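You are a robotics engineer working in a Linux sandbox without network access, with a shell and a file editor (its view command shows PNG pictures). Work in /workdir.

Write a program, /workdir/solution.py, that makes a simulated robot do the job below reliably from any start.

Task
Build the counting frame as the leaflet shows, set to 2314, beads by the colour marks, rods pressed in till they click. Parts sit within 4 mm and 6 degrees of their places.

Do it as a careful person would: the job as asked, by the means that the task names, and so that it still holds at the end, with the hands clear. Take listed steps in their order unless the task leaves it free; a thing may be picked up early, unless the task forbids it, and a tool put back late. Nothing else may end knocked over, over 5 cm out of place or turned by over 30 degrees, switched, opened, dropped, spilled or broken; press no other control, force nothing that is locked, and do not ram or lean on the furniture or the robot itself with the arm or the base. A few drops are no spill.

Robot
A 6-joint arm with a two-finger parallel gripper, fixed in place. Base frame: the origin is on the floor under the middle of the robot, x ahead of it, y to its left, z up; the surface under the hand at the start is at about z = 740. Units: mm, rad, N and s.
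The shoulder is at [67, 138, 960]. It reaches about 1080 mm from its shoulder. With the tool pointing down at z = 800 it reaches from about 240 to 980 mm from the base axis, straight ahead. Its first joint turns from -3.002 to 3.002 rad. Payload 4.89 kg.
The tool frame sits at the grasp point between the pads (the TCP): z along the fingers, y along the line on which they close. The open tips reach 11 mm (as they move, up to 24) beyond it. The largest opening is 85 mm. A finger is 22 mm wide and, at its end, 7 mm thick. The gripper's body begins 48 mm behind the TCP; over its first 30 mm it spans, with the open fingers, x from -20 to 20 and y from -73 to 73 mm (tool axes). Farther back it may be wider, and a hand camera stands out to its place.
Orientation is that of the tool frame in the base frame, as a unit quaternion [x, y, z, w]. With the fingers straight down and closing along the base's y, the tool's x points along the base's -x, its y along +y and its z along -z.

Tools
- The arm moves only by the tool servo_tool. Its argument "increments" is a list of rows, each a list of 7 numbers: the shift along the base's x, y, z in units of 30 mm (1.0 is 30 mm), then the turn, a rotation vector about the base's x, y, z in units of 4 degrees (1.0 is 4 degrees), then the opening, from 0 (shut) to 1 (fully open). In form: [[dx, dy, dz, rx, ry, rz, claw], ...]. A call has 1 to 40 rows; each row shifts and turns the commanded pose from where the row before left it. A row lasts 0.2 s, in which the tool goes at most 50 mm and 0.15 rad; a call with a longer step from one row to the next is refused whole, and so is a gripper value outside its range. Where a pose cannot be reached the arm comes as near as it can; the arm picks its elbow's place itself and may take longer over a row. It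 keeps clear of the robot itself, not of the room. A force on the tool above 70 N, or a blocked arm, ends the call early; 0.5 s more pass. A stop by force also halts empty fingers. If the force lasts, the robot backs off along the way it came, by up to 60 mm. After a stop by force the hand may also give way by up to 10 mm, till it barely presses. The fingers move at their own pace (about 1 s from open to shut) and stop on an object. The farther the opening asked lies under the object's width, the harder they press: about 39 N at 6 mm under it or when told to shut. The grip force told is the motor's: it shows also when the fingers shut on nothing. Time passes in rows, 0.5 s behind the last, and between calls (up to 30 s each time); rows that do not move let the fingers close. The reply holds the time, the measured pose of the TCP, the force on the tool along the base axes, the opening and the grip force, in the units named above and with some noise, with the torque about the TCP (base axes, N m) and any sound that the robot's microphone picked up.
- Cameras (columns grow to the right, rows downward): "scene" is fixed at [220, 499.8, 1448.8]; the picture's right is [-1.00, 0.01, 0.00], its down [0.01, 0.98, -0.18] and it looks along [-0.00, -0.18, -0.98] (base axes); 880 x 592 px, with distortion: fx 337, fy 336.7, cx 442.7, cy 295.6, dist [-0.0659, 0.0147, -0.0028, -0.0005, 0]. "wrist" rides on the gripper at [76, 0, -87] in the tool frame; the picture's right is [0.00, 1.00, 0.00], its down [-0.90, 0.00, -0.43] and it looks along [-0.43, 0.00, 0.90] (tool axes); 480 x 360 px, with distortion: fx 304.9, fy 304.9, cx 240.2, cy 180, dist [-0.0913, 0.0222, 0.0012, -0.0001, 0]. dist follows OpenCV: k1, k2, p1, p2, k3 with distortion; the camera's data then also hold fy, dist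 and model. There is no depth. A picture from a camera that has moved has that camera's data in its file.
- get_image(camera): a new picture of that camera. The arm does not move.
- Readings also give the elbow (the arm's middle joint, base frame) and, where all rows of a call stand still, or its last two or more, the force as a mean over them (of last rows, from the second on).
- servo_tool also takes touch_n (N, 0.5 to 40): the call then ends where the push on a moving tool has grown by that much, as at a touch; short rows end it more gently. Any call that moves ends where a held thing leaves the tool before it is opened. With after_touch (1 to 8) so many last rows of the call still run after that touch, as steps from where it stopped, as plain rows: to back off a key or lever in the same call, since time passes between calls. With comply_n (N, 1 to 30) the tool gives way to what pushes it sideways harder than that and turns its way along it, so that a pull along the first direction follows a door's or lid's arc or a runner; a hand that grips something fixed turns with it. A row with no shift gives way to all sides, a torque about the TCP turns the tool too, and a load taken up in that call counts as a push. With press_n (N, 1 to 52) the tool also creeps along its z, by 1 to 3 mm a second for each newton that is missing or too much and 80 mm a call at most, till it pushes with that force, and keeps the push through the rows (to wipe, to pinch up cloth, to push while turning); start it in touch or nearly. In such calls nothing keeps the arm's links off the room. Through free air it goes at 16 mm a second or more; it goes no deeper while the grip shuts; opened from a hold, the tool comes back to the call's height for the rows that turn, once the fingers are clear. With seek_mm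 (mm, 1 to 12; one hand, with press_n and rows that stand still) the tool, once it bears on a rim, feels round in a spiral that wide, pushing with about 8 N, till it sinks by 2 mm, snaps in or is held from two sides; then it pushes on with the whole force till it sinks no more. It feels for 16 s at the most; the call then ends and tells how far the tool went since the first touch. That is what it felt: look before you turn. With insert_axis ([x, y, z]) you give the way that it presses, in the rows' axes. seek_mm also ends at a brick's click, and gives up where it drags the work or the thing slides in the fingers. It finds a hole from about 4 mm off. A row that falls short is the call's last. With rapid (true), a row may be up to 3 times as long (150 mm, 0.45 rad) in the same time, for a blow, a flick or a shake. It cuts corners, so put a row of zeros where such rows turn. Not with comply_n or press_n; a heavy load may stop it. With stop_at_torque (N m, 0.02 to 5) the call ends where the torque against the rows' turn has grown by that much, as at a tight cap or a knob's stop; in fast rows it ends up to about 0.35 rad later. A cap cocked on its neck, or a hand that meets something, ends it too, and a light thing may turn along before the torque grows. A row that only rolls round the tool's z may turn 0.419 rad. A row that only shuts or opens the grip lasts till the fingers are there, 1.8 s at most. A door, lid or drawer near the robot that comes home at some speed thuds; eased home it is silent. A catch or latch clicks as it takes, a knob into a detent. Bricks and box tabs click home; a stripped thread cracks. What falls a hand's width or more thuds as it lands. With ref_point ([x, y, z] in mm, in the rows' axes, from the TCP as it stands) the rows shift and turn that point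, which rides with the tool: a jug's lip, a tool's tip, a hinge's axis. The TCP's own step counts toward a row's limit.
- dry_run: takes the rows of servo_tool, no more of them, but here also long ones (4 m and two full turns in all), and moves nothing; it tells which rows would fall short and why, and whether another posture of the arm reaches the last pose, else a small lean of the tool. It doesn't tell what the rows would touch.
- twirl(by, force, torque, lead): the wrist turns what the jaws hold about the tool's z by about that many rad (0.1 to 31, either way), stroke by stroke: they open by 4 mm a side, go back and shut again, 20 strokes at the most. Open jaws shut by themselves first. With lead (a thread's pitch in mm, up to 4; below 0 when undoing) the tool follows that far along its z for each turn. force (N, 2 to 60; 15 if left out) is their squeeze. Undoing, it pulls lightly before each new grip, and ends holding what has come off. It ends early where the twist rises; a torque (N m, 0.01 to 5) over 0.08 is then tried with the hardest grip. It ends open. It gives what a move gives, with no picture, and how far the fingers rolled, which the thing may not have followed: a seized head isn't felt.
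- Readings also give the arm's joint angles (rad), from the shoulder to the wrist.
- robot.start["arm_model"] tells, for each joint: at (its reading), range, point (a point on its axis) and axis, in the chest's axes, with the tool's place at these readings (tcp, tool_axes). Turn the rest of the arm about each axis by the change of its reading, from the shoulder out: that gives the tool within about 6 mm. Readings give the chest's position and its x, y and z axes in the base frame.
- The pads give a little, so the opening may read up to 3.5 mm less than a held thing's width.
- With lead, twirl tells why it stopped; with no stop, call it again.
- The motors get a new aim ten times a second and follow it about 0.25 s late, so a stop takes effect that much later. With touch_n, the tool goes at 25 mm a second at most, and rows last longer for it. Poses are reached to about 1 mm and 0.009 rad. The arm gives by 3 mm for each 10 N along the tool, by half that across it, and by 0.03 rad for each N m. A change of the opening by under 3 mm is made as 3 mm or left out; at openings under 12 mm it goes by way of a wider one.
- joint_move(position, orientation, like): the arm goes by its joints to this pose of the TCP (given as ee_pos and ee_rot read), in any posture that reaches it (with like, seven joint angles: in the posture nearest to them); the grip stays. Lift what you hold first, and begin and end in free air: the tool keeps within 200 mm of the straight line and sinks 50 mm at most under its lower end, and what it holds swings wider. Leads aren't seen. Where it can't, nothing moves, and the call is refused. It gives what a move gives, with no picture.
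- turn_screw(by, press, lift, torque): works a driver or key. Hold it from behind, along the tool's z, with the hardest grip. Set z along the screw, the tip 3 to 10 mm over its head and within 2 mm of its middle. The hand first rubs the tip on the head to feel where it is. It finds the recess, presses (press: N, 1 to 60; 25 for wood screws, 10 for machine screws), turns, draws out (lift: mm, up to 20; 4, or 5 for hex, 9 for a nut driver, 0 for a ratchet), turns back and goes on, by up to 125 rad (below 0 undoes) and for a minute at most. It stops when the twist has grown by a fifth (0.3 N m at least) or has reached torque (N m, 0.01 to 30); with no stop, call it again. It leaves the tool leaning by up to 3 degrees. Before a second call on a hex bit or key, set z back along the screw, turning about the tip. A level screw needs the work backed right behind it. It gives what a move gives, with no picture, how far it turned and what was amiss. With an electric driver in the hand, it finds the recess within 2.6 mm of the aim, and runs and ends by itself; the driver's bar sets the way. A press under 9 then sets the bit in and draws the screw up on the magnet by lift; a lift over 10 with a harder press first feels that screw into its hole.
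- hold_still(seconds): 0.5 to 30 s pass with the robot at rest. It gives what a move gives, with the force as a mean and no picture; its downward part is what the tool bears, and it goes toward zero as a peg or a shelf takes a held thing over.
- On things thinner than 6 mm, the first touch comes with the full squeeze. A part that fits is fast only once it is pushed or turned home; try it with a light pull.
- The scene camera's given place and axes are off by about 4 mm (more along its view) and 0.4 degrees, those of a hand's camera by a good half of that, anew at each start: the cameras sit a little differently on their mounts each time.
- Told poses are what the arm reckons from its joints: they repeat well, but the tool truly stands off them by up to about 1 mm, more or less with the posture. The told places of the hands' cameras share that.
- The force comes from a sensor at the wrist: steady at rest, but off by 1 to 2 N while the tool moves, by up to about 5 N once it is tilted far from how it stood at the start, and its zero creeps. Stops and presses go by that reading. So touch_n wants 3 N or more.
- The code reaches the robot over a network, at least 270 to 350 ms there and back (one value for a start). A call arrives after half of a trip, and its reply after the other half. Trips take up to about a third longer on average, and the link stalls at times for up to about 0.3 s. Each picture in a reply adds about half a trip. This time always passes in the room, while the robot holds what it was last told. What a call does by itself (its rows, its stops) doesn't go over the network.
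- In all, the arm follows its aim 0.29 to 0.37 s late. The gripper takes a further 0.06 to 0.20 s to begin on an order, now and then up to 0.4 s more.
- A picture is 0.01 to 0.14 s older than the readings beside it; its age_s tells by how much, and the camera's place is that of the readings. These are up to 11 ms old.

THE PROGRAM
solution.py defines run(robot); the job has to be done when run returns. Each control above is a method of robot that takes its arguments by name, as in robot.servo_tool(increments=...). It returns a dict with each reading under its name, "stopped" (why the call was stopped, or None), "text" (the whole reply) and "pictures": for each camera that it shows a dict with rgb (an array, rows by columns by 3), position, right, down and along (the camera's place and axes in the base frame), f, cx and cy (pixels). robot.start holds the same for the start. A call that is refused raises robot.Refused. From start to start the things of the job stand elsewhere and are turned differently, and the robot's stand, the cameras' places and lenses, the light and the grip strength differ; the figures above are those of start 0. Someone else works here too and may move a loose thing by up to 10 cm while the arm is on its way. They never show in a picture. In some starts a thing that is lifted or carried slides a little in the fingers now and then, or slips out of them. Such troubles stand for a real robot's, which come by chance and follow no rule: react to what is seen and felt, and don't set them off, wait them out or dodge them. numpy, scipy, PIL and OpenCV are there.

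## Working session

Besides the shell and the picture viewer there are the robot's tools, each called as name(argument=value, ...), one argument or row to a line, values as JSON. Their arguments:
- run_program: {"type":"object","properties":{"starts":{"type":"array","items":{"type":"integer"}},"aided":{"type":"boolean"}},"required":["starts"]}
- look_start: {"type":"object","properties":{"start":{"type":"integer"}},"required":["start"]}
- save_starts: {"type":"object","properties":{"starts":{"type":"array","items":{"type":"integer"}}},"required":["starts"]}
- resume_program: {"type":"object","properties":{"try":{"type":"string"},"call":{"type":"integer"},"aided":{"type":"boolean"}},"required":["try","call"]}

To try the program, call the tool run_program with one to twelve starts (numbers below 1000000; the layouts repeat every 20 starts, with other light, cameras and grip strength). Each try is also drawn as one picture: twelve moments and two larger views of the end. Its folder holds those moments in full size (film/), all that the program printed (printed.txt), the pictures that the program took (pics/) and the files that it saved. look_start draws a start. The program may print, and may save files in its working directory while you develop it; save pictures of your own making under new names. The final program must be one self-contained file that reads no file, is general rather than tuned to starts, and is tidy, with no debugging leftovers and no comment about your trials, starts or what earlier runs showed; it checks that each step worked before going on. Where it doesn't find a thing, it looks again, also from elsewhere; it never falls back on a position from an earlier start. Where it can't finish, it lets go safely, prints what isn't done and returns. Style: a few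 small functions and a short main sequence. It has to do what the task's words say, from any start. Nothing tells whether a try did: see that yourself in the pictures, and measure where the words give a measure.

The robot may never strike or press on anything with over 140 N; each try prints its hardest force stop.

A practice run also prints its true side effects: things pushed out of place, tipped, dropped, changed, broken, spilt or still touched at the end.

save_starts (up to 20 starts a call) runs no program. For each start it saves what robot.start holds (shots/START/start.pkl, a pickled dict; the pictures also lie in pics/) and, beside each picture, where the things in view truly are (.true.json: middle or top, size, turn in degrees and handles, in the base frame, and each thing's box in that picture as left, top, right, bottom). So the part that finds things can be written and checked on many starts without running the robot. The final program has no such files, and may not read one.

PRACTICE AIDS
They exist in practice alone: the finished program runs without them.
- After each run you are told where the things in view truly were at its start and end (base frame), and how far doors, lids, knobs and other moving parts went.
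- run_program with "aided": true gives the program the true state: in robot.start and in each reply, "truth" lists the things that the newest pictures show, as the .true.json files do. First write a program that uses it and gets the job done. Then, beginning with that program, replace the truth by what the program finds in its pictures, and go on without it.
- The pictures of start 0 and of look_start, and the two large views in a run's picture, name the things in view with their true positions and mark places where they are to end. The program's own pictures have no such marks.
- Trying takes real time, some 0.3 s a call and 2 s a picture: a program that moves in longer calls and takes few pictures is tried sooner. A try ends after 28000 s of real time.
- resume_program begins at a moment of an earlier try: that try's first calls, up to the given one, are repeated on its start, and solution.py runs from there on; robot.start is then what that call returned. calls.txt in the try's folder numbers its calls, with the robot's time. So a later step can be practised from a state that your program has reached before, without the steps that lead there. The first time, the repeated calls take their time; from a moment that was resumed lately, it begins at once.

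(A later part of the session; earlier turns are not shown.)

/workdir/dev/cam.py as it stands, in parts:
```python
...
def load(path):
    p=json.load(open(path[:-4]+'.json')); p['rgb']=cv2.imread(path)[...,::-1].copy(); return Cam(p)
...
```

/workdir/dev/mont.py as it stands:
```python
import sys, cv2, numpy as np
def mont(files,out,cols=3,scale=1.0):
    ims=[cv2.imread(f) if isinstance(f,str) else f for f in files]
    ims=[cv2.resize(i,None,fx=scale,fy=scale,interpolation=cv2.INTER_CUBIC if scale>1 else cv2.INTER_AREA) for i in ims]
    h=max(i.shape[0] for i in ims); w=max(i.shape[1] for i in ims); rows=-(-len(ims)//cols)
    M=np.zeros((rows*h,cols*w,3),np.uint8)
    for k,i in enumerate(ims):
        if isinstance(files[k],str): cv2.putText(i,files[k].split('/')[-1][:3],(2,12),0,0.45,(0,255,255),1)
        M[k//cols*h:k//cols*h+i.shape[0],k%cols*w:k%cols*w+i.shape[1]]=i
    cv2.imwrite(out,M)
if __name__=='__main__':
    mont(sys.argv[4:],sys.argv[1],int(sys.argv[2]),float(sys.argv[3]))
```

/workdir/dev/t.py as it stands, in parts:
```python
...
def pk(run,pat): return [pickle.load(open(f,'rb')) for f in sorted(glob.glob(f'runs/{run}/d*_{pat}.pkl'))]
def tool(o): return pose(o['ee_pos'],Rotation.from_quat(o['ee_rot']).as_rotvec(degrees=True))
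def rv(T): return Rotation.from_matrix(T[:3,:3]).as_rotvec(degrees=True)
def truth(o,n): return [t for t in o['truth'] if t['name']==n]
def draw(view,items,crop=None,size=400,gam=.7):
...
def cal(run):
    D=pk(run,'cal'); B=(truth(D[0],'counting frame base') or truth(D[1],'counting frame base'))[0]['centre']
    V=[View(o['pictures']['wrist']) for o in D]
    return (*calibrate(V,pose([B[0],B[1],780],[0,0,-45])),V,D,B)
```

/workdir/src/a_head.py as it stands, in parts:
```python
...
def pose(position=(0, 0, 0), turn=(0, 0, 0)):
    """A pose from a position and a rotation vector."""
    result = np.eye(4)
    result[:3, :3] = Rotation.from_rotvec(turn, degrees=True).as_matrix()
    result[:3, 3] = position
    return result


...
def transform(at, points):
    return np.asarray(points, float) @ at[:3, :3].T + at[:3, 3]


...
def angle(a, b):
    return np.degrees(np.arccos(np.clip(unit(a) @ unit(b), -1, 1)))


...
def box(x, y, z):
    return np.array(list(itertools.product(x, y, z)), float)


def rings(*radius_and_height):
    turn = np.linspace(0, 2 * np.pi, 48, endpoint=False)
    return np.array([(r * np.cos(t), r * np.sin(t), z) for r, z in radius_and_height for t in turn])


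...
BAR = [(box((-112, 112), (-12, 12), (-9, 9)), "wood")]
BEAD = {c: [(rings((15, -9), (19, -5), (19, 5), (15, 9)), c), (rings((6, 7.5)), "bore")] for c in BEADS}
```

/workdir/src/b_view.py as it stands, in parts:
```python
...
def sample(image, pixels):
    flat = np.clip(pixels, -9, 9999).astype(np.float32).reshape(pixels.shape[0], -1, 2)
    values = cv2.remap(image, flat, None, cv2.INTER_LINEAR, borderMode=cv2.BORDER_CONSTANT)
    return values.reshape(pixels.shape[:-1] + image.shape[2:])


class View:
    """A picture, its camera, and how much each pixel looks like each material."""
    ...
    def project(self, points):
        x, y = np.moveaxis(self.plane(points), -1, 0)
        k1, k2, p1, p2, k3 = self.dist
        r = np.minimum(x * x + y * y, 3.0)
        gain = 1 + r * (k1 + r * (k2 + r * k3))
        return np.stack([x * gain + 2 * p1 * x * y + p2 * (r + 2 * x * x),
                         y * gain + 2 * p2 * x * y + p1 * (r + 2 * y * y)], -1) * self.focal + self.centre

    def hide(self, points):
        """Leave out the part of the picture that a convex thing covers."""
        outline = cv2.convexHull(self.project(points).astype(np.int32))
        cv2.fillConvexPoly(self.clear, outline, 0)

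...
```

View /workdir/pics/m.png

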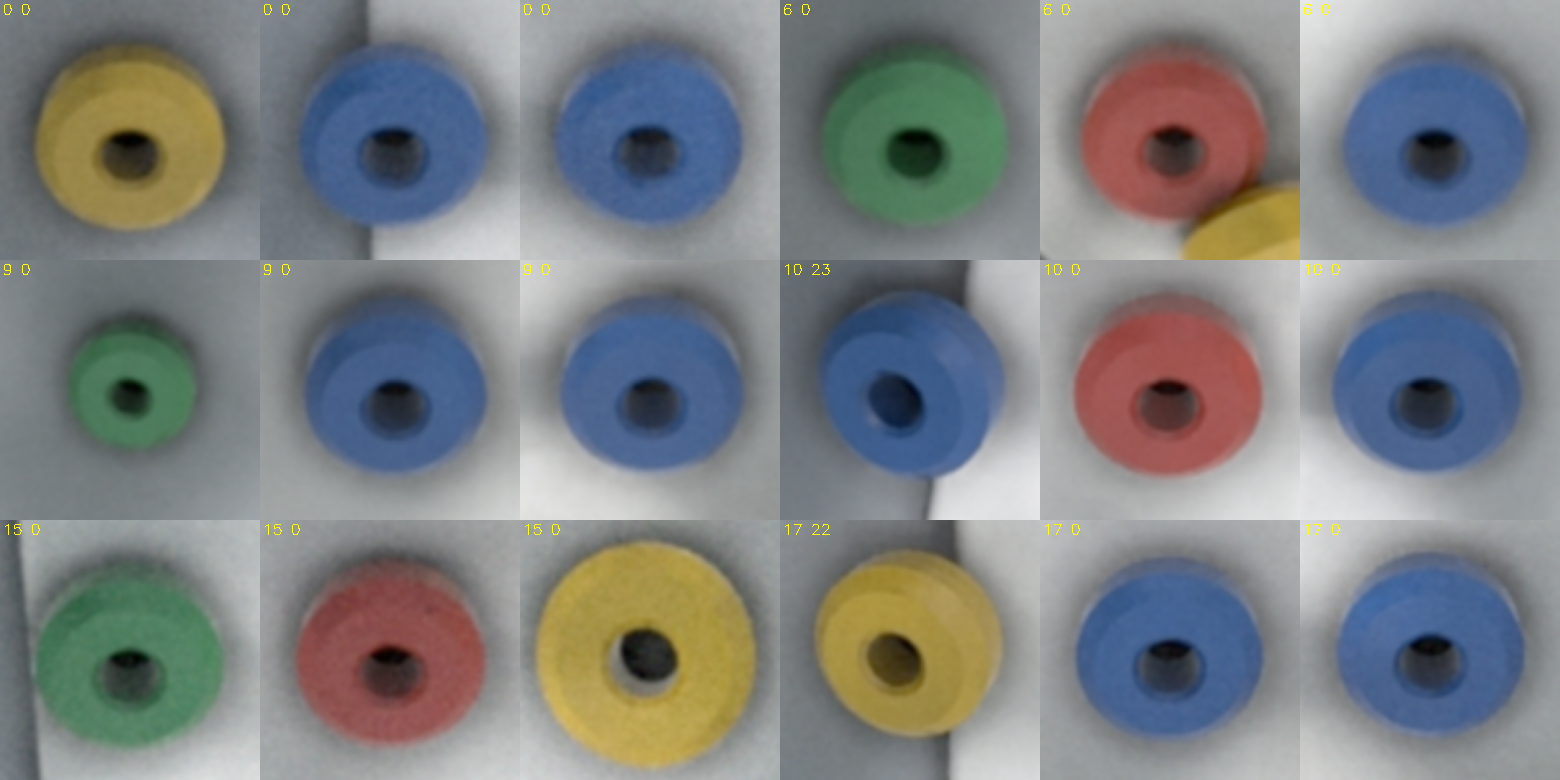

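```bash
cd /workdir && cat > dev/t2.py <<'E'
exec(open('dev/t.py').read())
import os
C={}
for s in (0,6,9,10,15,17):
    m,fr,res,V,D,B=cal(f'007_start{s}'); C[s]=(m,fr,V[0].cast,fr[:3,3]-[B[0],B[1],780])
pickle.dump(C,open('dev/cal.pkl','wb'))
E
python3 dev/t2.py; cat >> dev/t.py <<'E'
import os,time
if os.path.exists('dev/cal.pkl'): CAL=pickle.load(open('dev/cal.pkl','rb'))
def vw(s,o): return View(o['pictures']['wrist'],CAL[s][2],CAL[s][0])
def colour_at(v,p):
    c=v.project(transform(pose(p),rings((11,9))))
    return max(BEADS,key=lambda n:sample(v.like[n],c).mean())
E
cat > dev/t3.py <<'E'
exec(open('dev/t.py').read())
ims=[];P=[]
for s in CAL:
    for o in pk(f'007_start{s}','beadlook'):
        v=vw(s,o)
        t=min(truth(o,'counting bead'),key=lambda t:np.linalg.norm(np.array(t['centre'])-o['ee_pos']))
        p=t['centre']+CAL[s][3]; c=colour_at(v,p)
        a,sh=fit(v,BEAD[c],pose(p+[3,-2,0]),(10,10,4,10,10,0),10)
        print(s,c,t['tilt'],a[:3,3]-p,rv(a),round(sh,2))
        if t['tilt']==0 and sh>.6 and abs(o['ee_pos'][2]-p[2]-65)<5: P.append((v,c,p))
        q=v.project(p)
        if len(ims)<24 and (t['tilt'] or len(P)%4==0): ims.append(draw(v,[(BEAD[c],a)],(q[0],q[1],48),260))
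mont(ims,'pics/m.png',6,1)
E
python3 dev/t3.py
```

```text
0 yellow 0 [ 0.68  0.66 -0.77] [-0.09  0.03 -0.  ] 1.0
0 green 0 [ 0.31  0.15 -0.47] [-0.65  0.24 -0.  ] 0.99
0 blue 0 [ 0.13  0.52 -0.55] [-1.15  0.3   0.  ] 0.99
0 red 0 [ 0.9   1.01 -1.2 ] [-1.16  0.66 -0.  ] 0.96
0 blue 0 [ 0.48  0.62 -1.54] [-1.07  0.1   0.  ] 0.98
0 yellow 0 [ 2.18  1.23 -3.69] [ 0.03 -0.35 -0.  ] 0.85
0 blue 0 [ 0.31  1.07 -1.54] [0.38 1.63 0.  ] 0.92
0 blue 0 [ 0.92  0.25 -1.38] [0.24 1.03 0.  ] 0.94
0 yellow 0 [ 1.54  1.08 -3.04] [ 0.67  0.3  -0.  ] 0.88
0 red 0 [ 0.53  0.65 -1.55] [ 0.34  0.45 -0.  ] 0.98
6 green 0 [ 0.76 -0.04 -0.95] [-0.74  0.06 -0.  ] 1.0
6 yellow 23 [ 0.36 -0.21 -0.8 ] [15.88 16.87 -0.  ] 0.97
6 blue 0 [-0.22 -0.14 -1.35] [-0.65  0.42 -0.  ] 0.96
6 blue 0 [ 0.4   0.11 -1.51] [-0.62 -0.12  0.  ] 1.0
6 red 0 [ 0.12 -0.1  -1.91] [-2.05 -2.69 -0.  ] 0.94
6 yellow 0 [-0.56  0.34 -3.  ] [-0.12 -1.03 -0.  ] 0.87
6 blue 0 [ 0.25  0.03 -1.2 ] [-1.02  1.2  -0.  ] 0.97
6 blue 0 [-0.32  0.16 -1.29] [ 0.11 -0.12 -0.  ] 0.96
6 red 0 [ 0.06  0.11 -1.37] [-0.16 -0.01 -0.  ] 0.96
6 yellow 0 [-0.36  0.88 -2.74] [1.13 1.1  0.  ] 0.96
9 yellow 0 [ 0.81  0.05 -0.83] [-1.06  0.47 -0.  ] 1.0
9 green 0 [-0.15 -0.6  -0.26] [-1.56  1.   -0.  ] 0.81
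9 blue 26 [ 0.68 -0.26 -0.47] [17.   18.24  0.  ] 1.0
9 red 0 [ 1.12 -0.3  -1.11] [-0.86  0.7  -0.  ] 0.94
9 blue 0 [ 1.29  0.47 -1.48] [-1.98  1.07 -0.  ] 0.96
9 yellow 0 [ 1.26  0.31 -1.43] [-1.11  1.1  -0.  ] 0.9
9 blue 0 [ 0.79  0.54 -1.19] [-0.28  2.15  0.  ] 1.0
9 blue 0 [ 0.85 -0.19 -1.37] [-0.73  1.84 -0.  ] 0.98
9 yellow 0 [ 1.29  0.59 -2.86] [0.14 1.37 0.  ] 0.86
9 red 0 [ 0.67 -0.23 -1.05] [-1.14  1.97 -0.  ] 0.99
10 blue 23 [-0.38  0.85 -1.2 ] [15.41 16.78 -0.  ] 1.0
10 green 0 [ 0.02  0.45 -1.08] [-0.72  0.64 -0.  ] 0.96
10 yellow 0 [ 0.71  1.67 -1.33] [-0.93 -0.04 -0.  ] 0.96
10 red 0 [ 0.16  0.74 -0.81] [-0.75  0.3  -0.  ] 0.94
10 blue 0 [-0.02  1.01 -0.95] [ 0.35 -0.01 -0.  ] 0.86
10 yellow 0 [ 0.56  0.43 -1.31] [-1.59 -0.06 -0.  ] 0.91
10 blue 0 [ 0.1   0.75 -1.13] [-1.34  1.53 -0.  ] 0.96
10 blue 0 [ 0.5   1.1  -1.04] [-0.47  1.77 -0.  ] 0.94
10 yellow 0 [ 1.15  1.82 -2.43] [0.38 0.67 0.  ] 0.92
10 red 0 [ 0.22  0.92 -1.16] [-0.55  1.12 -0.  ] 1.0
15 yellow 0 [ 1.09  0.37 -0.82] [-0.42  0.49 -0.  ] 1.0
15 green 0 [ 0.71  0.53 -0.66] [-1.15  0.26  0.  ] 0.82
15 blue 0 [ 0.76 -0.17 -0.9 ] [-0.27  0.56  0.  ] 0.94
15 red 0 [ 0.17  0.46 -0.63] [-0.84  0.36  0.  ] 0.95
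15 blue 0 [ 0.47 -0.15 -1.06] [-1.5   0.29  0.  ] 0.94
15 yellow 0 [ 1.94  0.2  -2.56] [-0.55 -0.55  0.  ] 0.9
15 blue 0 [ 0.45 -0.1  -1.29] [-0.32  1.81  0.  ] 0.96
15 blue 0 [-0.17  0.11 -0.91] [ 0.19  1.88 -0.  ] 0.97
15 yellow 0 [ 0.13  0.11 -0.44] [ 0.55  0.53 -0.  ] 1.0
15 red 0 [ 0.3   0.37 -0.53] [-0.71  1.43  0.  ] 0.99
17 green 0 [-0.16 -0.8  -0.89] [ 0.33 -0.13 -0.  ] 0.99
17 yellow 22 [ 0.95 -0.55 -1.73] [14.9  15.16  0.  ] 0.96
17 blue 22 [ 1.04 -0.16 -1.7 ] [15.73 16.05 -0.  ] 0.99
17 red 0 [ 0.7  -0.2  -0.81] [-0.12  0.37 -0.  ] 0.96
17 blue 0 [ 1.05  0.05 -1.27] [-0.74 -0.11 -0.  ] 0.94
17 yellow 0 [ 1.05  0.4  -2.23] [ 0.57 -0.59 -0.  ] 0.98
17 blue 0 [ 0.93 -0.35 -1.13] [ 0.09  0.28 -0.  ] 0.97
17 blue 0 [ 0.51 -0.06 -1.27] [ 0.5   0.34 -0.  ] 0.98
17 yellow 0 [ 1.02  0.92 -2.38] [ 0.93 -0.4   0.  ] 0.84
17 red 26 [ 0.02 -1.06 -0.57] [ 15.1  -13.34   0.  ] 0.98
```

View /workdir/pics/m.png

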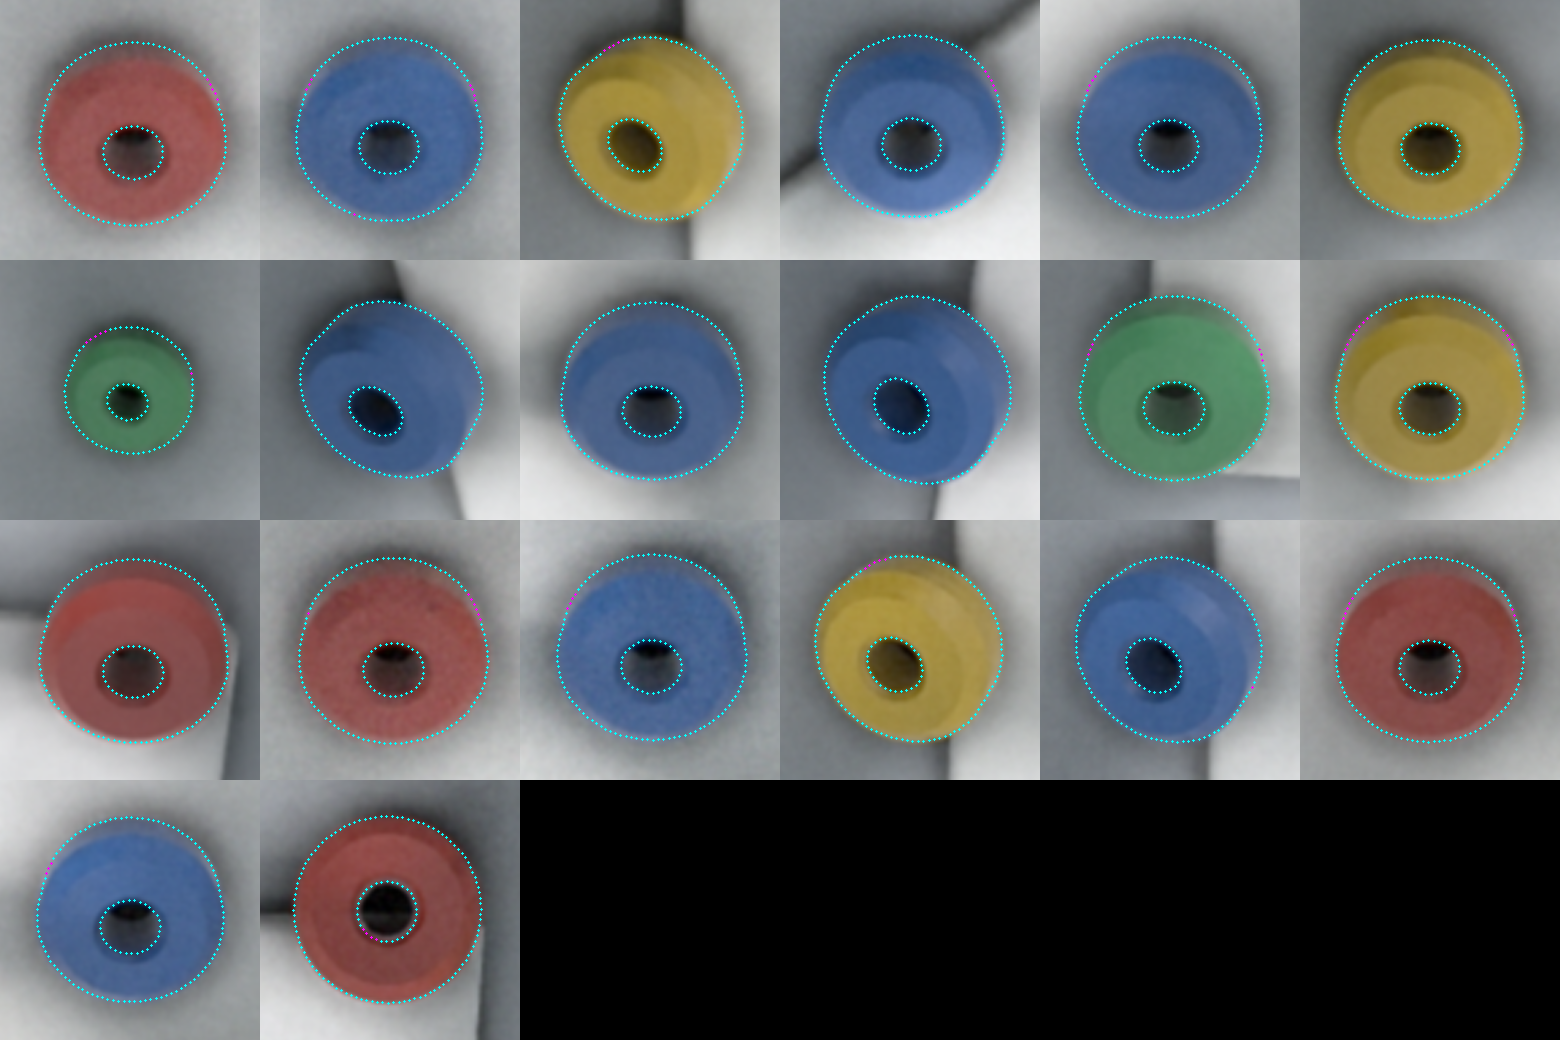

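```bash
cd /workdir && sed -i 's/rings((15, -9), (19, -5), (19, 5), (15, 9))/rings((15, -9), (18.85, -5), (18.85, 5), (15, 9))/' src/a_head.py && cat > src/c_hand.py <<'E'


# ---------------------------------------------------------------- the hand

def tip_depth(opening):
    """How far the fingertips reach beyond the TCP."""
    return np.interp(opening, (10, 24, 37, 50, 60, 85), (24.5, 24.1, 23, 21.1, 19, 11))


def fingers(opening):
    """The pads and their links as convex point sets in the tool's axes."""
    half, tip = opening / 2, tip_depth(opening)
    pad = np.vstack([box((-11.5, 11.5), (half, half + 8), (tip + 0.5,)),
                     box((-11.5, 11.5), (half, half + 16), (tip - 38,))])
    link = np.vstack([box((-15, 15), (half, half + 26), (tip - 36,)), box((-20, 20), (8, 75), (-60,))])
    return [part * (1, side, 1) for part in (pad, link) for side in (-1, 1)]
E
cat >> dev/t.py <<'E'
def vw(s,o):
    v=View(o['pictures']['wrist'],CAL[s][2],CAL[s][0])
    for p in fingers(o['width']): v.hide(transform(tool(o),p))
    return v
E
cat > dev/t4.py <<'E'
exec(open('dev/t.py').read())
ims=[]
for s,t,k in [(0,'survey',0),(0,'beadlook',0),(0,'beadover',0),(0,'rodlook',0),(0,'rodmark',0),(0,'barover',0)]:
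    o=pk(f'007_start{s}',t)[k]; v=vw(s,o); im=draw(v,[],gam=.4); ims.append(im)
mont(ims,'pics/m.png',3,1.1)
E
python3 dev/t4.py
```

```text
(no output)
```

View /workdir/pics/m.png

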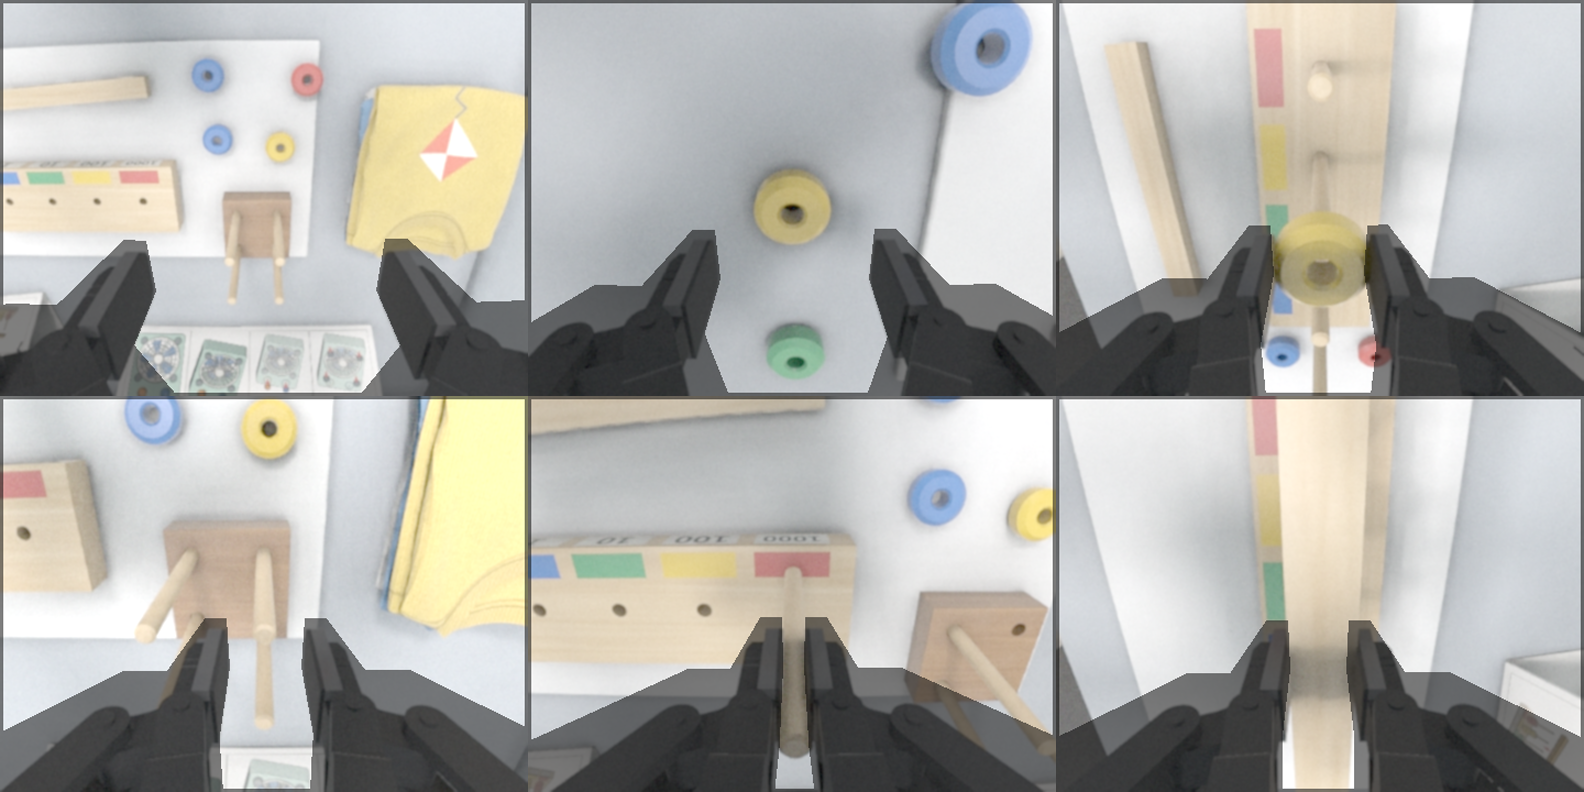

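```bash
cd /workdir && sed -i 's/link = np.vstack.*/link = np.vstack([box((-9, 9), (half, half + 20), (tip - 36,)), box((-17, 17), (13, 70), (-60,))])/' src/c_hand.py && cat > dev/t5.py <<'E'
exec(open('dev/t.py').read())
ims=[];n=0
for s in CAL:
  for tag in ('beadlift','beadover'):
    for o in pk(f'007_start{s}',tag):
        if o['width']<30: continue
        v=vw(s,o); T=tool(o)
        t=min(truth(o,'counting bead'),key=lambda t:np.linalg.norm(np.array(t['centre'])-o['ee_pos']))
        p=t['centre']+CAL[s][3]; c=colour_at(v,p)
        g=T@pose((0,0,18),(180,0,0))
        a,sh=fit(v,BEAD[c],g,(6,.3,5,1,15,0),10)
        rel=np.linalg.inv(T)@a@pose(turn=(180,0,0))
        n+=1
        if n%4==0 or t['tilt']>1 or sh<.7:
            print(s,tag,c,t['tilt'],'rel',rel[:3,3],rv(rel),'true',transform(np.linalg.inv(T),p),round(sh,2),o['width'])
            q=v.project(p)
            if len(ims)<24: ims.append(draw(v,[(BEAD[c],a)],(q[0],q[1],62),260,.5))
mont(ims,'pics/m.png',6,1)
E
python3 dev/t5.py
```

```text
0 beadlift red 0 rel [-2.33 -0.09 17.64] [ 0.17 -0.12  0.  ] true [-2.21  0.08 17.96] 0.89 38.0
0 beadlift blue 0 rel [-1.37 -0.19 18.06] [-0.07 -0.29 -0.  ] true [-1.56  0.04 18.07] 0.99 38.0
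0 beadover green 0 rel [-0.69  1.39 17.5 ] [ 0.67  0.11 -0.  ] true [-0.31  0.82 17.48] 0.9 36.0
0 beadover yellow 0 rel [-0.57  0.91 18.19] [0.65 1.06 0.  ] true [-0.87  1.12 18.08] 0.73 38.0
0 beadover red 0 rel [-0.15  1.1  17.17] [ 0.39  1.14 -0.  ] true [-0.87  0.54 17.68] 0.83 37.6
6 beadlift yellow 25 rel [-1.97  0.55 18.39] [-0.68 -4.85  0.  ] true [-0.75  1.99 15.37] 0.43 38.4
6 beadlift blue 0 rel [-2.27  0.61 16.28] [0.39 0.51 0.  ] true [-2.85  0.93 15.69] 0.99 36.3
6 beadlift blue 0 rel [-1.21  0.67 17.2 ] [0.81 1.02 0.  ] true [-1.76  0.09 16.67] 0.99 36.3
6 beadlift yellow 0 rel [-0.08  0.88 17.08] [ 0.12  1.   -0.  ] true [-0.2   0.78 16.76] 0.64 36.0
6 beadover blue 0 rel [ 1.45  1.05 17.02] [0.57 1.26 0.  ] true [ 1.69  1.95 16.95] 0.98 37.5
6 beadover blue 0 rel [ 1.29  0.6  17.63] [ 0.51  0.83 -0.  ] true [ 1.27  1.13 17.46] 0.99 36.3
9 beadlift red 0 rel [ 0.74 -0.61 16.91] [-0.44  3.66  0.  ] true [ 0.94 -0.35 17.13] 0.9 36.0
9 beadlift blue 0 rel [ 2.32 -0.1  17.62] [-0.01  3.73  0.  ] true [ 2.98 -0.23 17.54] 0.96 36.0
9 beadover blue 0 rel [-1.58 -1.22 17.7 ] [0.15 3.35 0.  ] true [-0.65 -1.41 17.4 ] 0.98 36.4
9 beadover yellow 0 rel [ 0.41 -1.36 17.29] [ 0.21  3.75 -0.  ] true [ 1.28 -1.96 17.71] 0.9 36.4
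10 beadlift red 0 rel [ 2.63 -0.3  16.25] [-0.85  4.06 -0.  ] true [ 2.82 -0.91 16.79] 0.9 38.1
10 beadlift yellow 0 rel [ 1.87 -0.49 17.2 ] [-1.    4.56  0.  ] true [ 1.62 -1.23 17.76] 0.85 38.1
10 beadover blue 0 rel [ 0.09 -1.51 17.24] [-0.67  3.62  0.  ] true [-0.12 -1.26 17.46] 0.95 38.1
10 beadover blue 2 rel [ 4.93 -2.03 15.34] [-0.18 10.01  0.  ] true [ 0.06 -3.04 20.68] 0.53 38.1
15 beadlift yellow 0 rel [-1.46 -1.24 18.46] [-0.6   1.06  0.  ] true [-0.7  -1.44 18.15] 0.74 37.6
15 beadlift blue 0 rel [-0.06 -1.19 18.65] [0.03 1.44 0.  ] true [-0.13 -1.07 18.15] 0.89 38.1
15 beadlift yellow 0 rel [-1.49 -0.93 17.54] [-0.1   2.35  0.  ] true [-1.52 -1.15 16.76] 0.9 38.1
15 beadover blue 1 rel [-1.39  0.35 17.89] [ 0.41  0.56 -0.  ] true [-1.39  0.45 17.46] 0.98 37.6
15 beadover blue 0 rel [-0.65  0.67 18.28] [ 0.3   0.64 -0.  ] true [-0.46  0.14 18.35] 0.96 38.1
17 beadlift green 0 rel [ 2.09 -0.17 16.74] [-0.76  0.93 -0.  ] true [ 1.71  0.43 16.6 ] 0.94 36.4
17 beadlift blue 0 rel [ 1.64 -0.16 15.86] [ 0.14  0.19 -0.  ] true [ 0.78  0.74 15.8 ] 0.88 38.0
17 beadlift red 27 rel [ 2.58 -0.18 16.36] [  0.35 -27.16   0.  ] true [ 2.29 -0.02 16.11] 1.0 36.4
17 beadover green 0 rel [ 0.22 -0.93 16.66] [0.02 0.15 0.  ] true [ 0.88 -1.7  16.4 ] 0.91 36.4
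17 beadover blue 0 rel [-0.27 -0.99 15.91] [ 0.45 -0.11 -0.  ] true [-0.63 -1.24 15.6 ] 0.98 38.0
17 beadover red 27 rel [ 0.74 -1.34 15.64] [  0.29 -13.31   0.  ] true [ 0.79 -1.44 16.2 ] 0.69 36.4
```

View /workdir/pics/m.png

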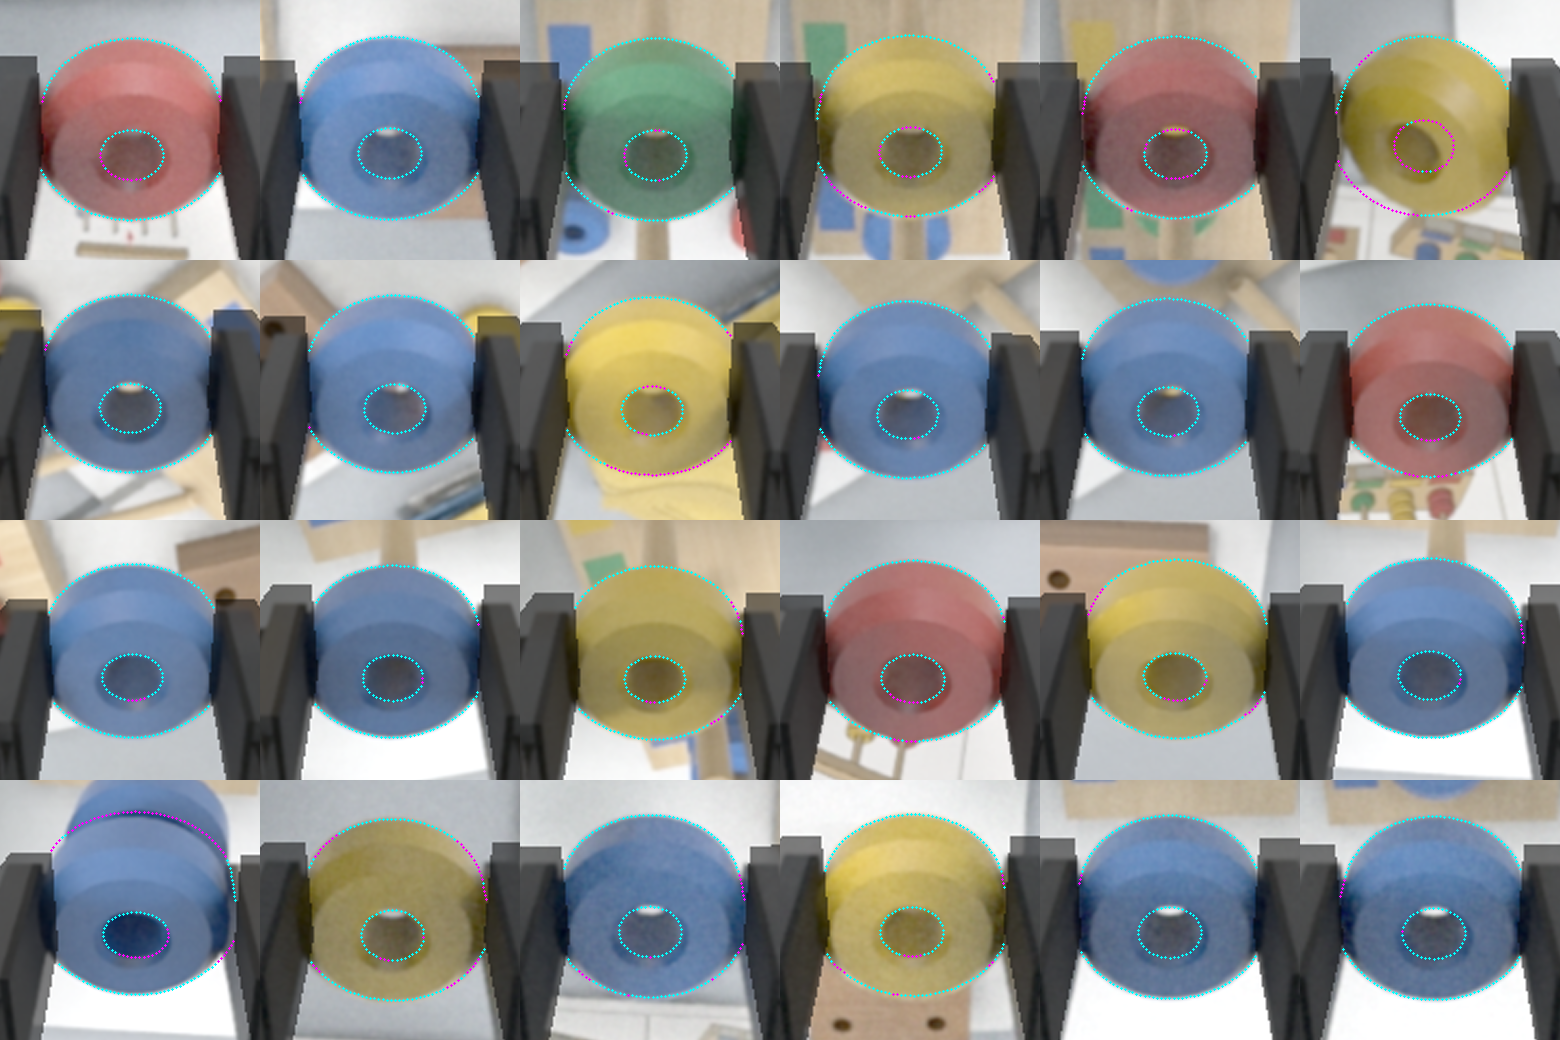

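```bash
cd /workdir && cat > dev/t6.py <<'E'
exec(open('dev/t.py').read())
for s in (0,9,15):
  print('mount',CAL[s][0][:3,3],rv(CAL[s][0]),CAL[s][3])
  for tag in ('cal','beadlift','beadover'):
    for o in pk(f'007_start{s}',tag)[:5:1 if tag=='cal' else 2]:
        p=o['pictures']['wrist']; T=tool(o)
        A=np.eye(4); A[:3,:3]=np.array([p['right'],p['down'],p['along']]).T; A[:3,3]=p['position']
        r=np.linalg.inv(T)@A
        print(s,tag,o['ee_pos'],r[:3,3],rv(r),'tool tilt',angle(T[:3,2],-UP).round(2),o['width'])
E
python3 dev/t6.py
```

```text
mount [-0.6  -0.31 -1.45] [0.17 0.1  0.15] [0.75 0.47 0.21]
0 cal [448.6, 521.4, 950.1] [ 74.9   -0.76 -87.2 ] [-20.08 -20.02  88.44] tool tilt 0.16 85.1
0 cal [448.9, 519.1, 860.2] [ 74.76  -0.11 -87.36] [-19.96 -20.07  88.44] tool tilt 0.11 85.1
0 cal [449.0, 520.4, 870.2] [ 75.31   1.02 -87.86] [-19.95 -19.92  88.31] tool tilt 0.11 85.1
0 cal [449.0, 520.7, 870.6] [ 75.99  -1.31 -87.14] [-20.08 -19.95  88.56] tool tilt 0.11 85.1
0 cal [469.7, 541.7, 899.7] [ 74.45  -0.56 -87.81] [-19.98 -19.96  88.26] tool tilt 20.03 85.1
0 beadlift [701.9, 223.8, 949.5] [ 74.27  -0.58 -87.21] [-19.98 -19.99  88.41] tool tilt 0.62 37.6
0 beadlift [593.1, 225.3, 950.2] [ 74.55  -0.44 -87.  ] [-19.92 -19.95  88.38] tool tilt 0.62 38.0
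0 beadlift [559.0, 354.4, 949.4] [ 74.3   -0.72 -87.16] [-20.07 -19.97  88.29] tool tilt 0.99 38.0
0 beadover [427.5, 542.4, 924.7] [ 75.2    1.35 -86.96] [-19.92 -20.1   88.43] tool tilt 0.72 37.6
0 beadover [514.1, 453.8, 925.5] [ 75.26   1.2  -87.4 ] [-19.91 -19.96  88.43] tool tilt 0.62 38.0
0 beadover [515.1, 453.9, 925.4] [ 75.44   1.4  -87.38] [-19.89 -20.05  88.41] tool tilt 0.81 38.0
mount [ 0.04 -0.16 -6.28] [-0.02  0.12 -0.05] [-1.35  0.05  0.15]
9 cal [625.0, 484.7, 949.9] [ 77.21  -0.11 -87.24] [-20.04 -19.98  88.38] tool tilt 0.11 85.2
9 cal [626.6, 484.4, 860.0] [ 77.5    0.03 -87.14] [-20.02 -19.98  88.39] tool tilt 0.11 85.2
9 cal [627.0, 484.6, 870.3] [ 75.76  -1.77 -86.97] [-20.02 -20.02  88.32] tool tilt 0.26 85.2
9 cal [627.0, 484.5, 870.2] [ 75.73   1.79 -87.3 ] [-20.06 -20.07  88.49] tool tilt 0.16 85.2
9 cal [645.9, 505.3, 899.5] [ 77.3   -0.51 -86.81] [-19.99 -19.86  88.33] tool tilt 19.98 85.2
9 beadlift [871.0, 176.0, 949.2] [ 77.08  -0.01 -87.42] [-19.95 -19.95  88.37] tool tilt 1.31 0.0
9 beadlift [773.9, 174.8, 828.8] [ 77.39  -0.65 -87.42] [-20.03 -19.9   88.4 ] tool tilt 2.34 0.0
9 beadlift [736.7, 316.9, 950.3] [ 77.11  -0.4  -87.34] [-19.95 -19.98  88.39] tool tilt 2.28 36.4
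9 beadover [604.5, 505.9, 924.9] [ 76.11  -1.58 -87.08] [-20.04 -20.03  88.49] tool tilt 1.26 0.0
9 beadover [692.0, 418.1, 925.5] [ 75.03  -1.87 -86.99] [-20.   -19.97  88.49] tool tilt 2.44 0.0
9 beadover [692.2, 418.0, 924.5] [ 75.12  -1.39 -87.22] [-19.97 -19.99  88.5 ] tool tilt 2.48 36.4
mount [ 1.78  2.57 -0.63] [-0.19  0.    0.06] [0.88 0.13 0.56]
15 cal [521.0, 449.0, 949.5] [ 75.23  -1.18 -86.94] [-20.04 -20.16  88.39] tool tilt 0.11 85.1
15 cal [519.5, 448.8, 859.8] [ 75.37  -1.04 -87.24] [-20.07 -20.15  88.37] tool tilt 0.11 85.1
15 cal [519.4, 448.9, 870.2] [ 74.61   0.22 -87.12] [-20.14 -19.95  88.43] tool tilt 0.23 85.1
15 cal [519.4, 449.1, 870.2] [ 76.79  -0.18 -87.2 ] [-19.86 -20.09  88.5 ] tool tilt 0.0 85.1
15 cal [542.3, 470.0, 899.6] [ 75.29  -0.95 -87.15] [-20.01 -20.07  88.37] tool tilt 20.08 85.1
15 beadlift [726.3, 116.5, 949.7] [ 75.02  -1.35 -87.19] [-20.04 -20.04  88.46] tool tilt 0.65 37.6
15 beadlift [613.4, 125.1, 949.9] [ 75.29  -0.89 -87.03] [-19.94 -20.21  88.42] tool tilt 0.72 37.6
15 beadlift [632.9, 282.6, 949.7] [ 75.14  -0.93 -87.07] [-20.   -20.1   88.55] tool tilt 0.83 38.1
15 beadover [498.7, 471.3, 925.6] [ 74.72   0.35 -87.09] [-20.11 -19.91  88.5 ] tool tilt 0.7 37.6
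15 beadover [585.4, 382.9, 925.0] [ 74.5    0.37 -87.23] [-20.08 -19.96  88.48] tool tilt 0.69 37.6
15 beadover [586.1, 383.6, 924.6] [ 74.58   0.72 -87.23] [-19.97 -19.98  88.49] tool tilt 0.69 38.1
```

```bash
cd /workdir && cat > dev/t6.py <<'E'
exec(open('dev/t.py').read())
for s in CAL:
  A=[];b=[];O=pk(f'007_start{s}','*');Rr=[]
  for o in O:
        p=o['pictures']['wrist']; T=tool(o)
        A.append(np.hstack([T[:3,:3],np.eye(3)])); b.append(p['position']-T[:3,3])
        Rr.append(Rotation.from_matrix(T[:3,:3].T@np.array([p['right'],p['down'],p['along']]).T).as_rotvec(degrees=True))
  x=np.linalg.lstsq(np.vstack(A),np.hstack(b),rcond=None)[0]; r=(np.vstack(A)@x-np.hstack(b)).reshape(-1,3)
  print(s,x,'rms',r.std(0),'max',abs(r).max(0),'rot',np.mean(Rr,0),np.std(Rr,0),'cal off',CAL[s][3])
  if s==9:
    for o,q in list(zip(O,r))[::4]: print('   ',o['ee_pos'],q)
o=O[5]['pictures']['wrist']; print(repr(o['position'].tolist()),o['right'].tolist())
E
python3 dev/t6.py
```

```text
0 [ 75.7   -0.03 -87.1    1.14   0.7    0.09] rms [0.21 0.26 0.22] max [0.47 0.68 0.74] rot [-19.96 -19.96  88.4 ] [0.08 0.06 0.06] cal off [0.75 0.47 0.21]
6 [ 75.63  -0.01 -86.61  -0.99   0.89   0.53] rms [0.21 0.2  0.2 ] max [0.91 0.53 0.55] rot [-19.96 -19.98  88.31] [0.06 0.06 0.06] cal off [-0.66  1.35  1.24]
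9 [ 75.69  -0.06 -86.48  -1.11  -1.04   0.67] rms [0.23 0.21 0.21] max [0.78 0.58 0.48] rot [-19.97 -19.97  88.43] [0.07 0.08 0.06] cal off [-1.35  0.05  0.15]
    [371.2, 584.4, 1079.4] [0.27 0.21 0.27]
    [626.6, 484.4, 860.0] [0.23 0.17 0.01]
    [451.5, 686.4, 1000.7] [ 0.03 -0.05  0.11]
    [535.7, 525.7, 899.7] [-0.07  0.25  0.01]
    [490.7, 721.9, 920.1] [-0.26  0.03  0.42]
    [604.0, 505.7, 894.1] [-0.16  0.23 -0.28]
    [490.3, 647.6, 861.3] [ 0.05 -0.   -0.05]
    [650.1, 459.6, 948.5] [ 0.05 -0.38  0.27]
    [527.1, 684.7, 1009.3] [ 0.09 -0.02  0.13]
    [870.4, 176.2, 950.6] [-0.78 -0.19  0.16]
    [604.1, 505.9, 1000.6] [-0.35 -0.04  0.2 ]
    [648.5, 462.7, 925.2] [0.02 0.05 0.24]
    [773.9, 174.8, 828.8] [ 0.1   0.34 -0.2 ]
    [808.2, 387.5, 822.5] [-0.05 -0.12 -0.09]
    [737.6, 317.4, 822.6] [ 0.07 -0.11  0.17]
    [663.4, 249.8, 822.5] [0.2  0.09 0.09]
    [389.5, 507.0, 822.5] [ 0.16  0.15 -0.17]
    [439.2, 566.8, 822.2] [-0.02  0.06 -0.11]
    [390.9, 628.2, 821.8] [-0.17  0.05 -0.35]
    [327.1, 573.2, 822.2] [-0.09  0.02 -0.03]
    [583.8, 441.3, 960.3] [0.21 0.06 0.26]
    [531.7, 387.7, 949.2] [ 0.17 -0.1   0.19]
10 [ 75.72   0.04 -86.83  -0.4   -1.22   0.29] rms [0.2  0.23 0.42] max [0.51 0.68 3.04] rot [-19.93 -19.99  88.42] [0.08 0.08 0.05] cal off [-0.06 -1.99  0.4 ]
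15 [ 75.66   0.01 -86.5    1.01  -0.38   0.64] rms [0.22 0.22 0.2 ] max [0.56 0.72 0.54] rot [-20.02 -20.1   88.45] [0.07 0.09 0.05] cal off [0.88 0.13 0.56]
17 [ 75.71  -0.01 -86.35  -0.48  -1.41   0.86] rms [0.23 0.2  0.21] max [0.64 0.59 0.72] rot [-20.   -19.86  88.36] [0.09 0.07 0.05] cal off [-1.12 -0.88  1.3 ]
[465.5, 430.3, 958.3] [0.7059, 0.7084, -0.0021]
```

```bash
cd /workdir && cat >> dev/t.py <<'E'
def drift(s):
    return np.mean([o['pictures']['wrist']['position']-transform(tool(o),(75.7,0,-86.7)) for o in pk(f'007_start{s}','cal')],0)
DR={s:drift(s) for s in CAL}
def vw(s,o):
    p=dict(o['pictures']['wrist']); p['position']=p['position']-DR[s]
    v=View(p,CAL[s][2],CAL[s][0])
    for p in fingers(o['width']): v.hide(transform(tool(o),p))
    return v
def tr(s,t): return t['centre']+CAL[s][3]-DR[s]
def nearest(o,n,p): return min(truth(o,n),key=lambda t:np.linalg.norm(np.array(t['centre'])-p))
E
cat > dev/t7.py <<'E'
exec(open('dev/t.py').read())
ims=[];n=0
for s in CAL:
    for o in pk(f'007_start{s}','rodmark'):
        if o['width']<5: continue
        v=vw(s,o); T=tool(o)
        t=nearest(o,'wooden rod',T[:3,3]-[0,0,40]); p=tr(s,t)
        g=T@pose((0,0,0),(180,0,0)); sh_=[(ROD[0][0]+(0,0,-41),'wood')]
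        a,sh=fit(v,sh_,g,(1,.3,3,.3,2,0),6)
        rel=np.linalg.inv(T)@a@pose((0,0,-41),(180,0,0))
        print(s,t['tilt'],'rel',rel[:3,3],rv(rel),'tip',transform(rel,(0,0,65)),'true',transform(np.linalg.inv(T),p),round(sh,2),o['width'],'tool',angle(T[:3,2],-UP).round(1))
        im=draw(v,[(sh_,a)],(240,245,100),700,.5); ims.append(im[:,270:430])
mont(ims,'pics/m.png',12,.8)
E
python3 dev/t7.py
```

```text
0 0 rel [-0.46  0.38 40.53] [ 0.06 -0.2   0.  ] tip [ -0.69   0.31 105.53] true [-0.27  0.19 40.56] 0.43 9.5 tool 0.2
0 0 rel [-0.14  0.01 42.48] [-0.   -0.42  0.  ] tip [ -0.62   0.02 107.48] true [ 0.33  0.07 41.87] 0.35 9.5 tool 0.4
0 0 rel [-0.58  0.1  41.45] [ 0.11 -0.7   0.  ] tip [ -1.37  -0.02 106.45] true [ 0.46  0.05 40.97] 0.42 9.5 tool 0.7
0 0 rel [-0.3   0.26 42.53] [ 0.04 -0.48  0.  ] tip [ -0.85   0.21 107.52] true [ 0.39 -0.06 41.57] 0.45 9.5 tool 0.6
6 0 rel [-0.2  -0.23 39.95] [ 0.04 -0.26 -0.  ] tip [ -0.49  -0.28 104.94] true [-0.75 -0.08 39.79] 0.44 9.6 tool 0.1
6 0 rel [-0.01  0.08 40.5 ] [ 0.02 -0.16 -0.  ] tip [ -0.19   0.06 105.5 ] true [-0.43  0.21 40.29] 0.45 9.6 tool 0.0
6 0 rel [ 0.14 -0.01 40.7 ] [ 0.07  0.26 -0.  ] tip [  0.43  -0.09 105.7 ] true [-0.97  0.55 41.3 ] 0.44 9.6 tool 0.5
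6 0 rel [ 0.08 -0.16 40.54] [ 0.08  0.09 -0.  ] tip [  0.19  -0.25 105.54] true [-0.19 -0.11 39.49] 0.51 9.6 tool 0.2
9 0 rel [ 0.15  0.17 41.45] [0.03 0.18 0.  ] tip [  0.34   0.14 106.45] true [ 0.32  1.13 41.05] 0.45 9.5 tool 0.1
9 0 rel [-0.02  0.54 41.69] [ 0.11  0.13 -0.  ] tip [  0.12   0.42 106.69] true [ 0.14  0.65 41.95] 0.42 9.5 tool 0.2
9 0 rel [ 0.08  0.15 41.32] [ 0.09  0.24 -0.  ] tip [  0.36   0.05 106.32] true [ 0.11  0.48 41.86] 0.41 9.5 tool 0.4
9 0 rel [ 0.27  0.1  41.05] [0.13 0.46 0.  ] tip [  0.78  -0.05 106.05] true [ 0.06  1.1  41.16] 0.47 9.5 tool 0.7
10 1 rel [ 1.23 -0.04 40.69] [-0.14  1.47 -0.  ] tip [  2.9    0.12 105.67] true [ 1.71 -0.48 40.39] 0.4 10.1 tool 1.9
10 1 rel [ 1.36  0.08 39.14] [-0.15  2.22 -0.  ] tip [  3.88   0.25 104.09] true [ 0.55 -0.39 41.22] 0.4 10.1 tool 2.2
10 1 rel [ 1.59  0.11 40.91] [-0.17  1.89  0.  ] tip [  3.74   0.3  105.88] true [ 1.67 -0.07 41.37] 0.39 10.1 tool 2.4
10 1 rel [ 1.99 -0.04 40.84] [-0.11  2.37  0.  ] tip [  4.68   0.09 105.78] true [ 1.9  -0.48 41.57] 0.4 10.1 tool 2.8
15 0 rel [-0.39 -0.22 40.07] [-0.09 -0.38 -0.  ] tip [ -0.81  -0.12 105.07] true [-0.3  -0.34 40.64] 0.42 9.6 tool 0.1
15 0 rel [-0.12 -0.25 40.26] [-0.08 -0.38 -0.  ] tip [ -0.55  -0.16 105.26] true [-0.3   0.65 40.64] 0.44 9.6 tool 0.1
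15 0 rel [ 0.09 -0.18 40.99] [-0.1  -0.05 -0.  ] tip [  0.03  -0.07 105.99] true [ 0.09  0.18 40.44] 0.41 9.6 tool 0.1
15 0 rel [ 0.4  -0.03 40.63] [-0.11  0.27 -0.  ] tip [  0.71   0.1  105.63] true [-0.33  0.26 40.75] 0.45 9.6 tool 0.8
17 0 rel [-0.23  0.56 40.53] [-0.02 -0.1   0.  ] tip [ -0.35   0.59 105.53] true [-1.01  0.77 39.89] 0.44 9.6 tool 0.1
17 0 rel [ 0.07  0.72 42.32] [ 0.03  0.26 -0.  ] tip [  0.37   0.69 107.32] true [ 1.18  1.12 41.19] 0.42 9.6 tool 0.1
17 0 rel [ 0.17  0.43 41.23] [-0.02  0.19  0.  ] tip [  0.39   0.46 106.23] true [ 0.72  0.78 40.19] 0.44 9.6 tool 0.0
17 0 rel [ 0.09  0.46 41.04] [0.01 0.19 0.  ] tip [  0.3    0.45 106.04] true [ 0.76  0.94 39.89] 0.45 9.6 tool 0.2
```

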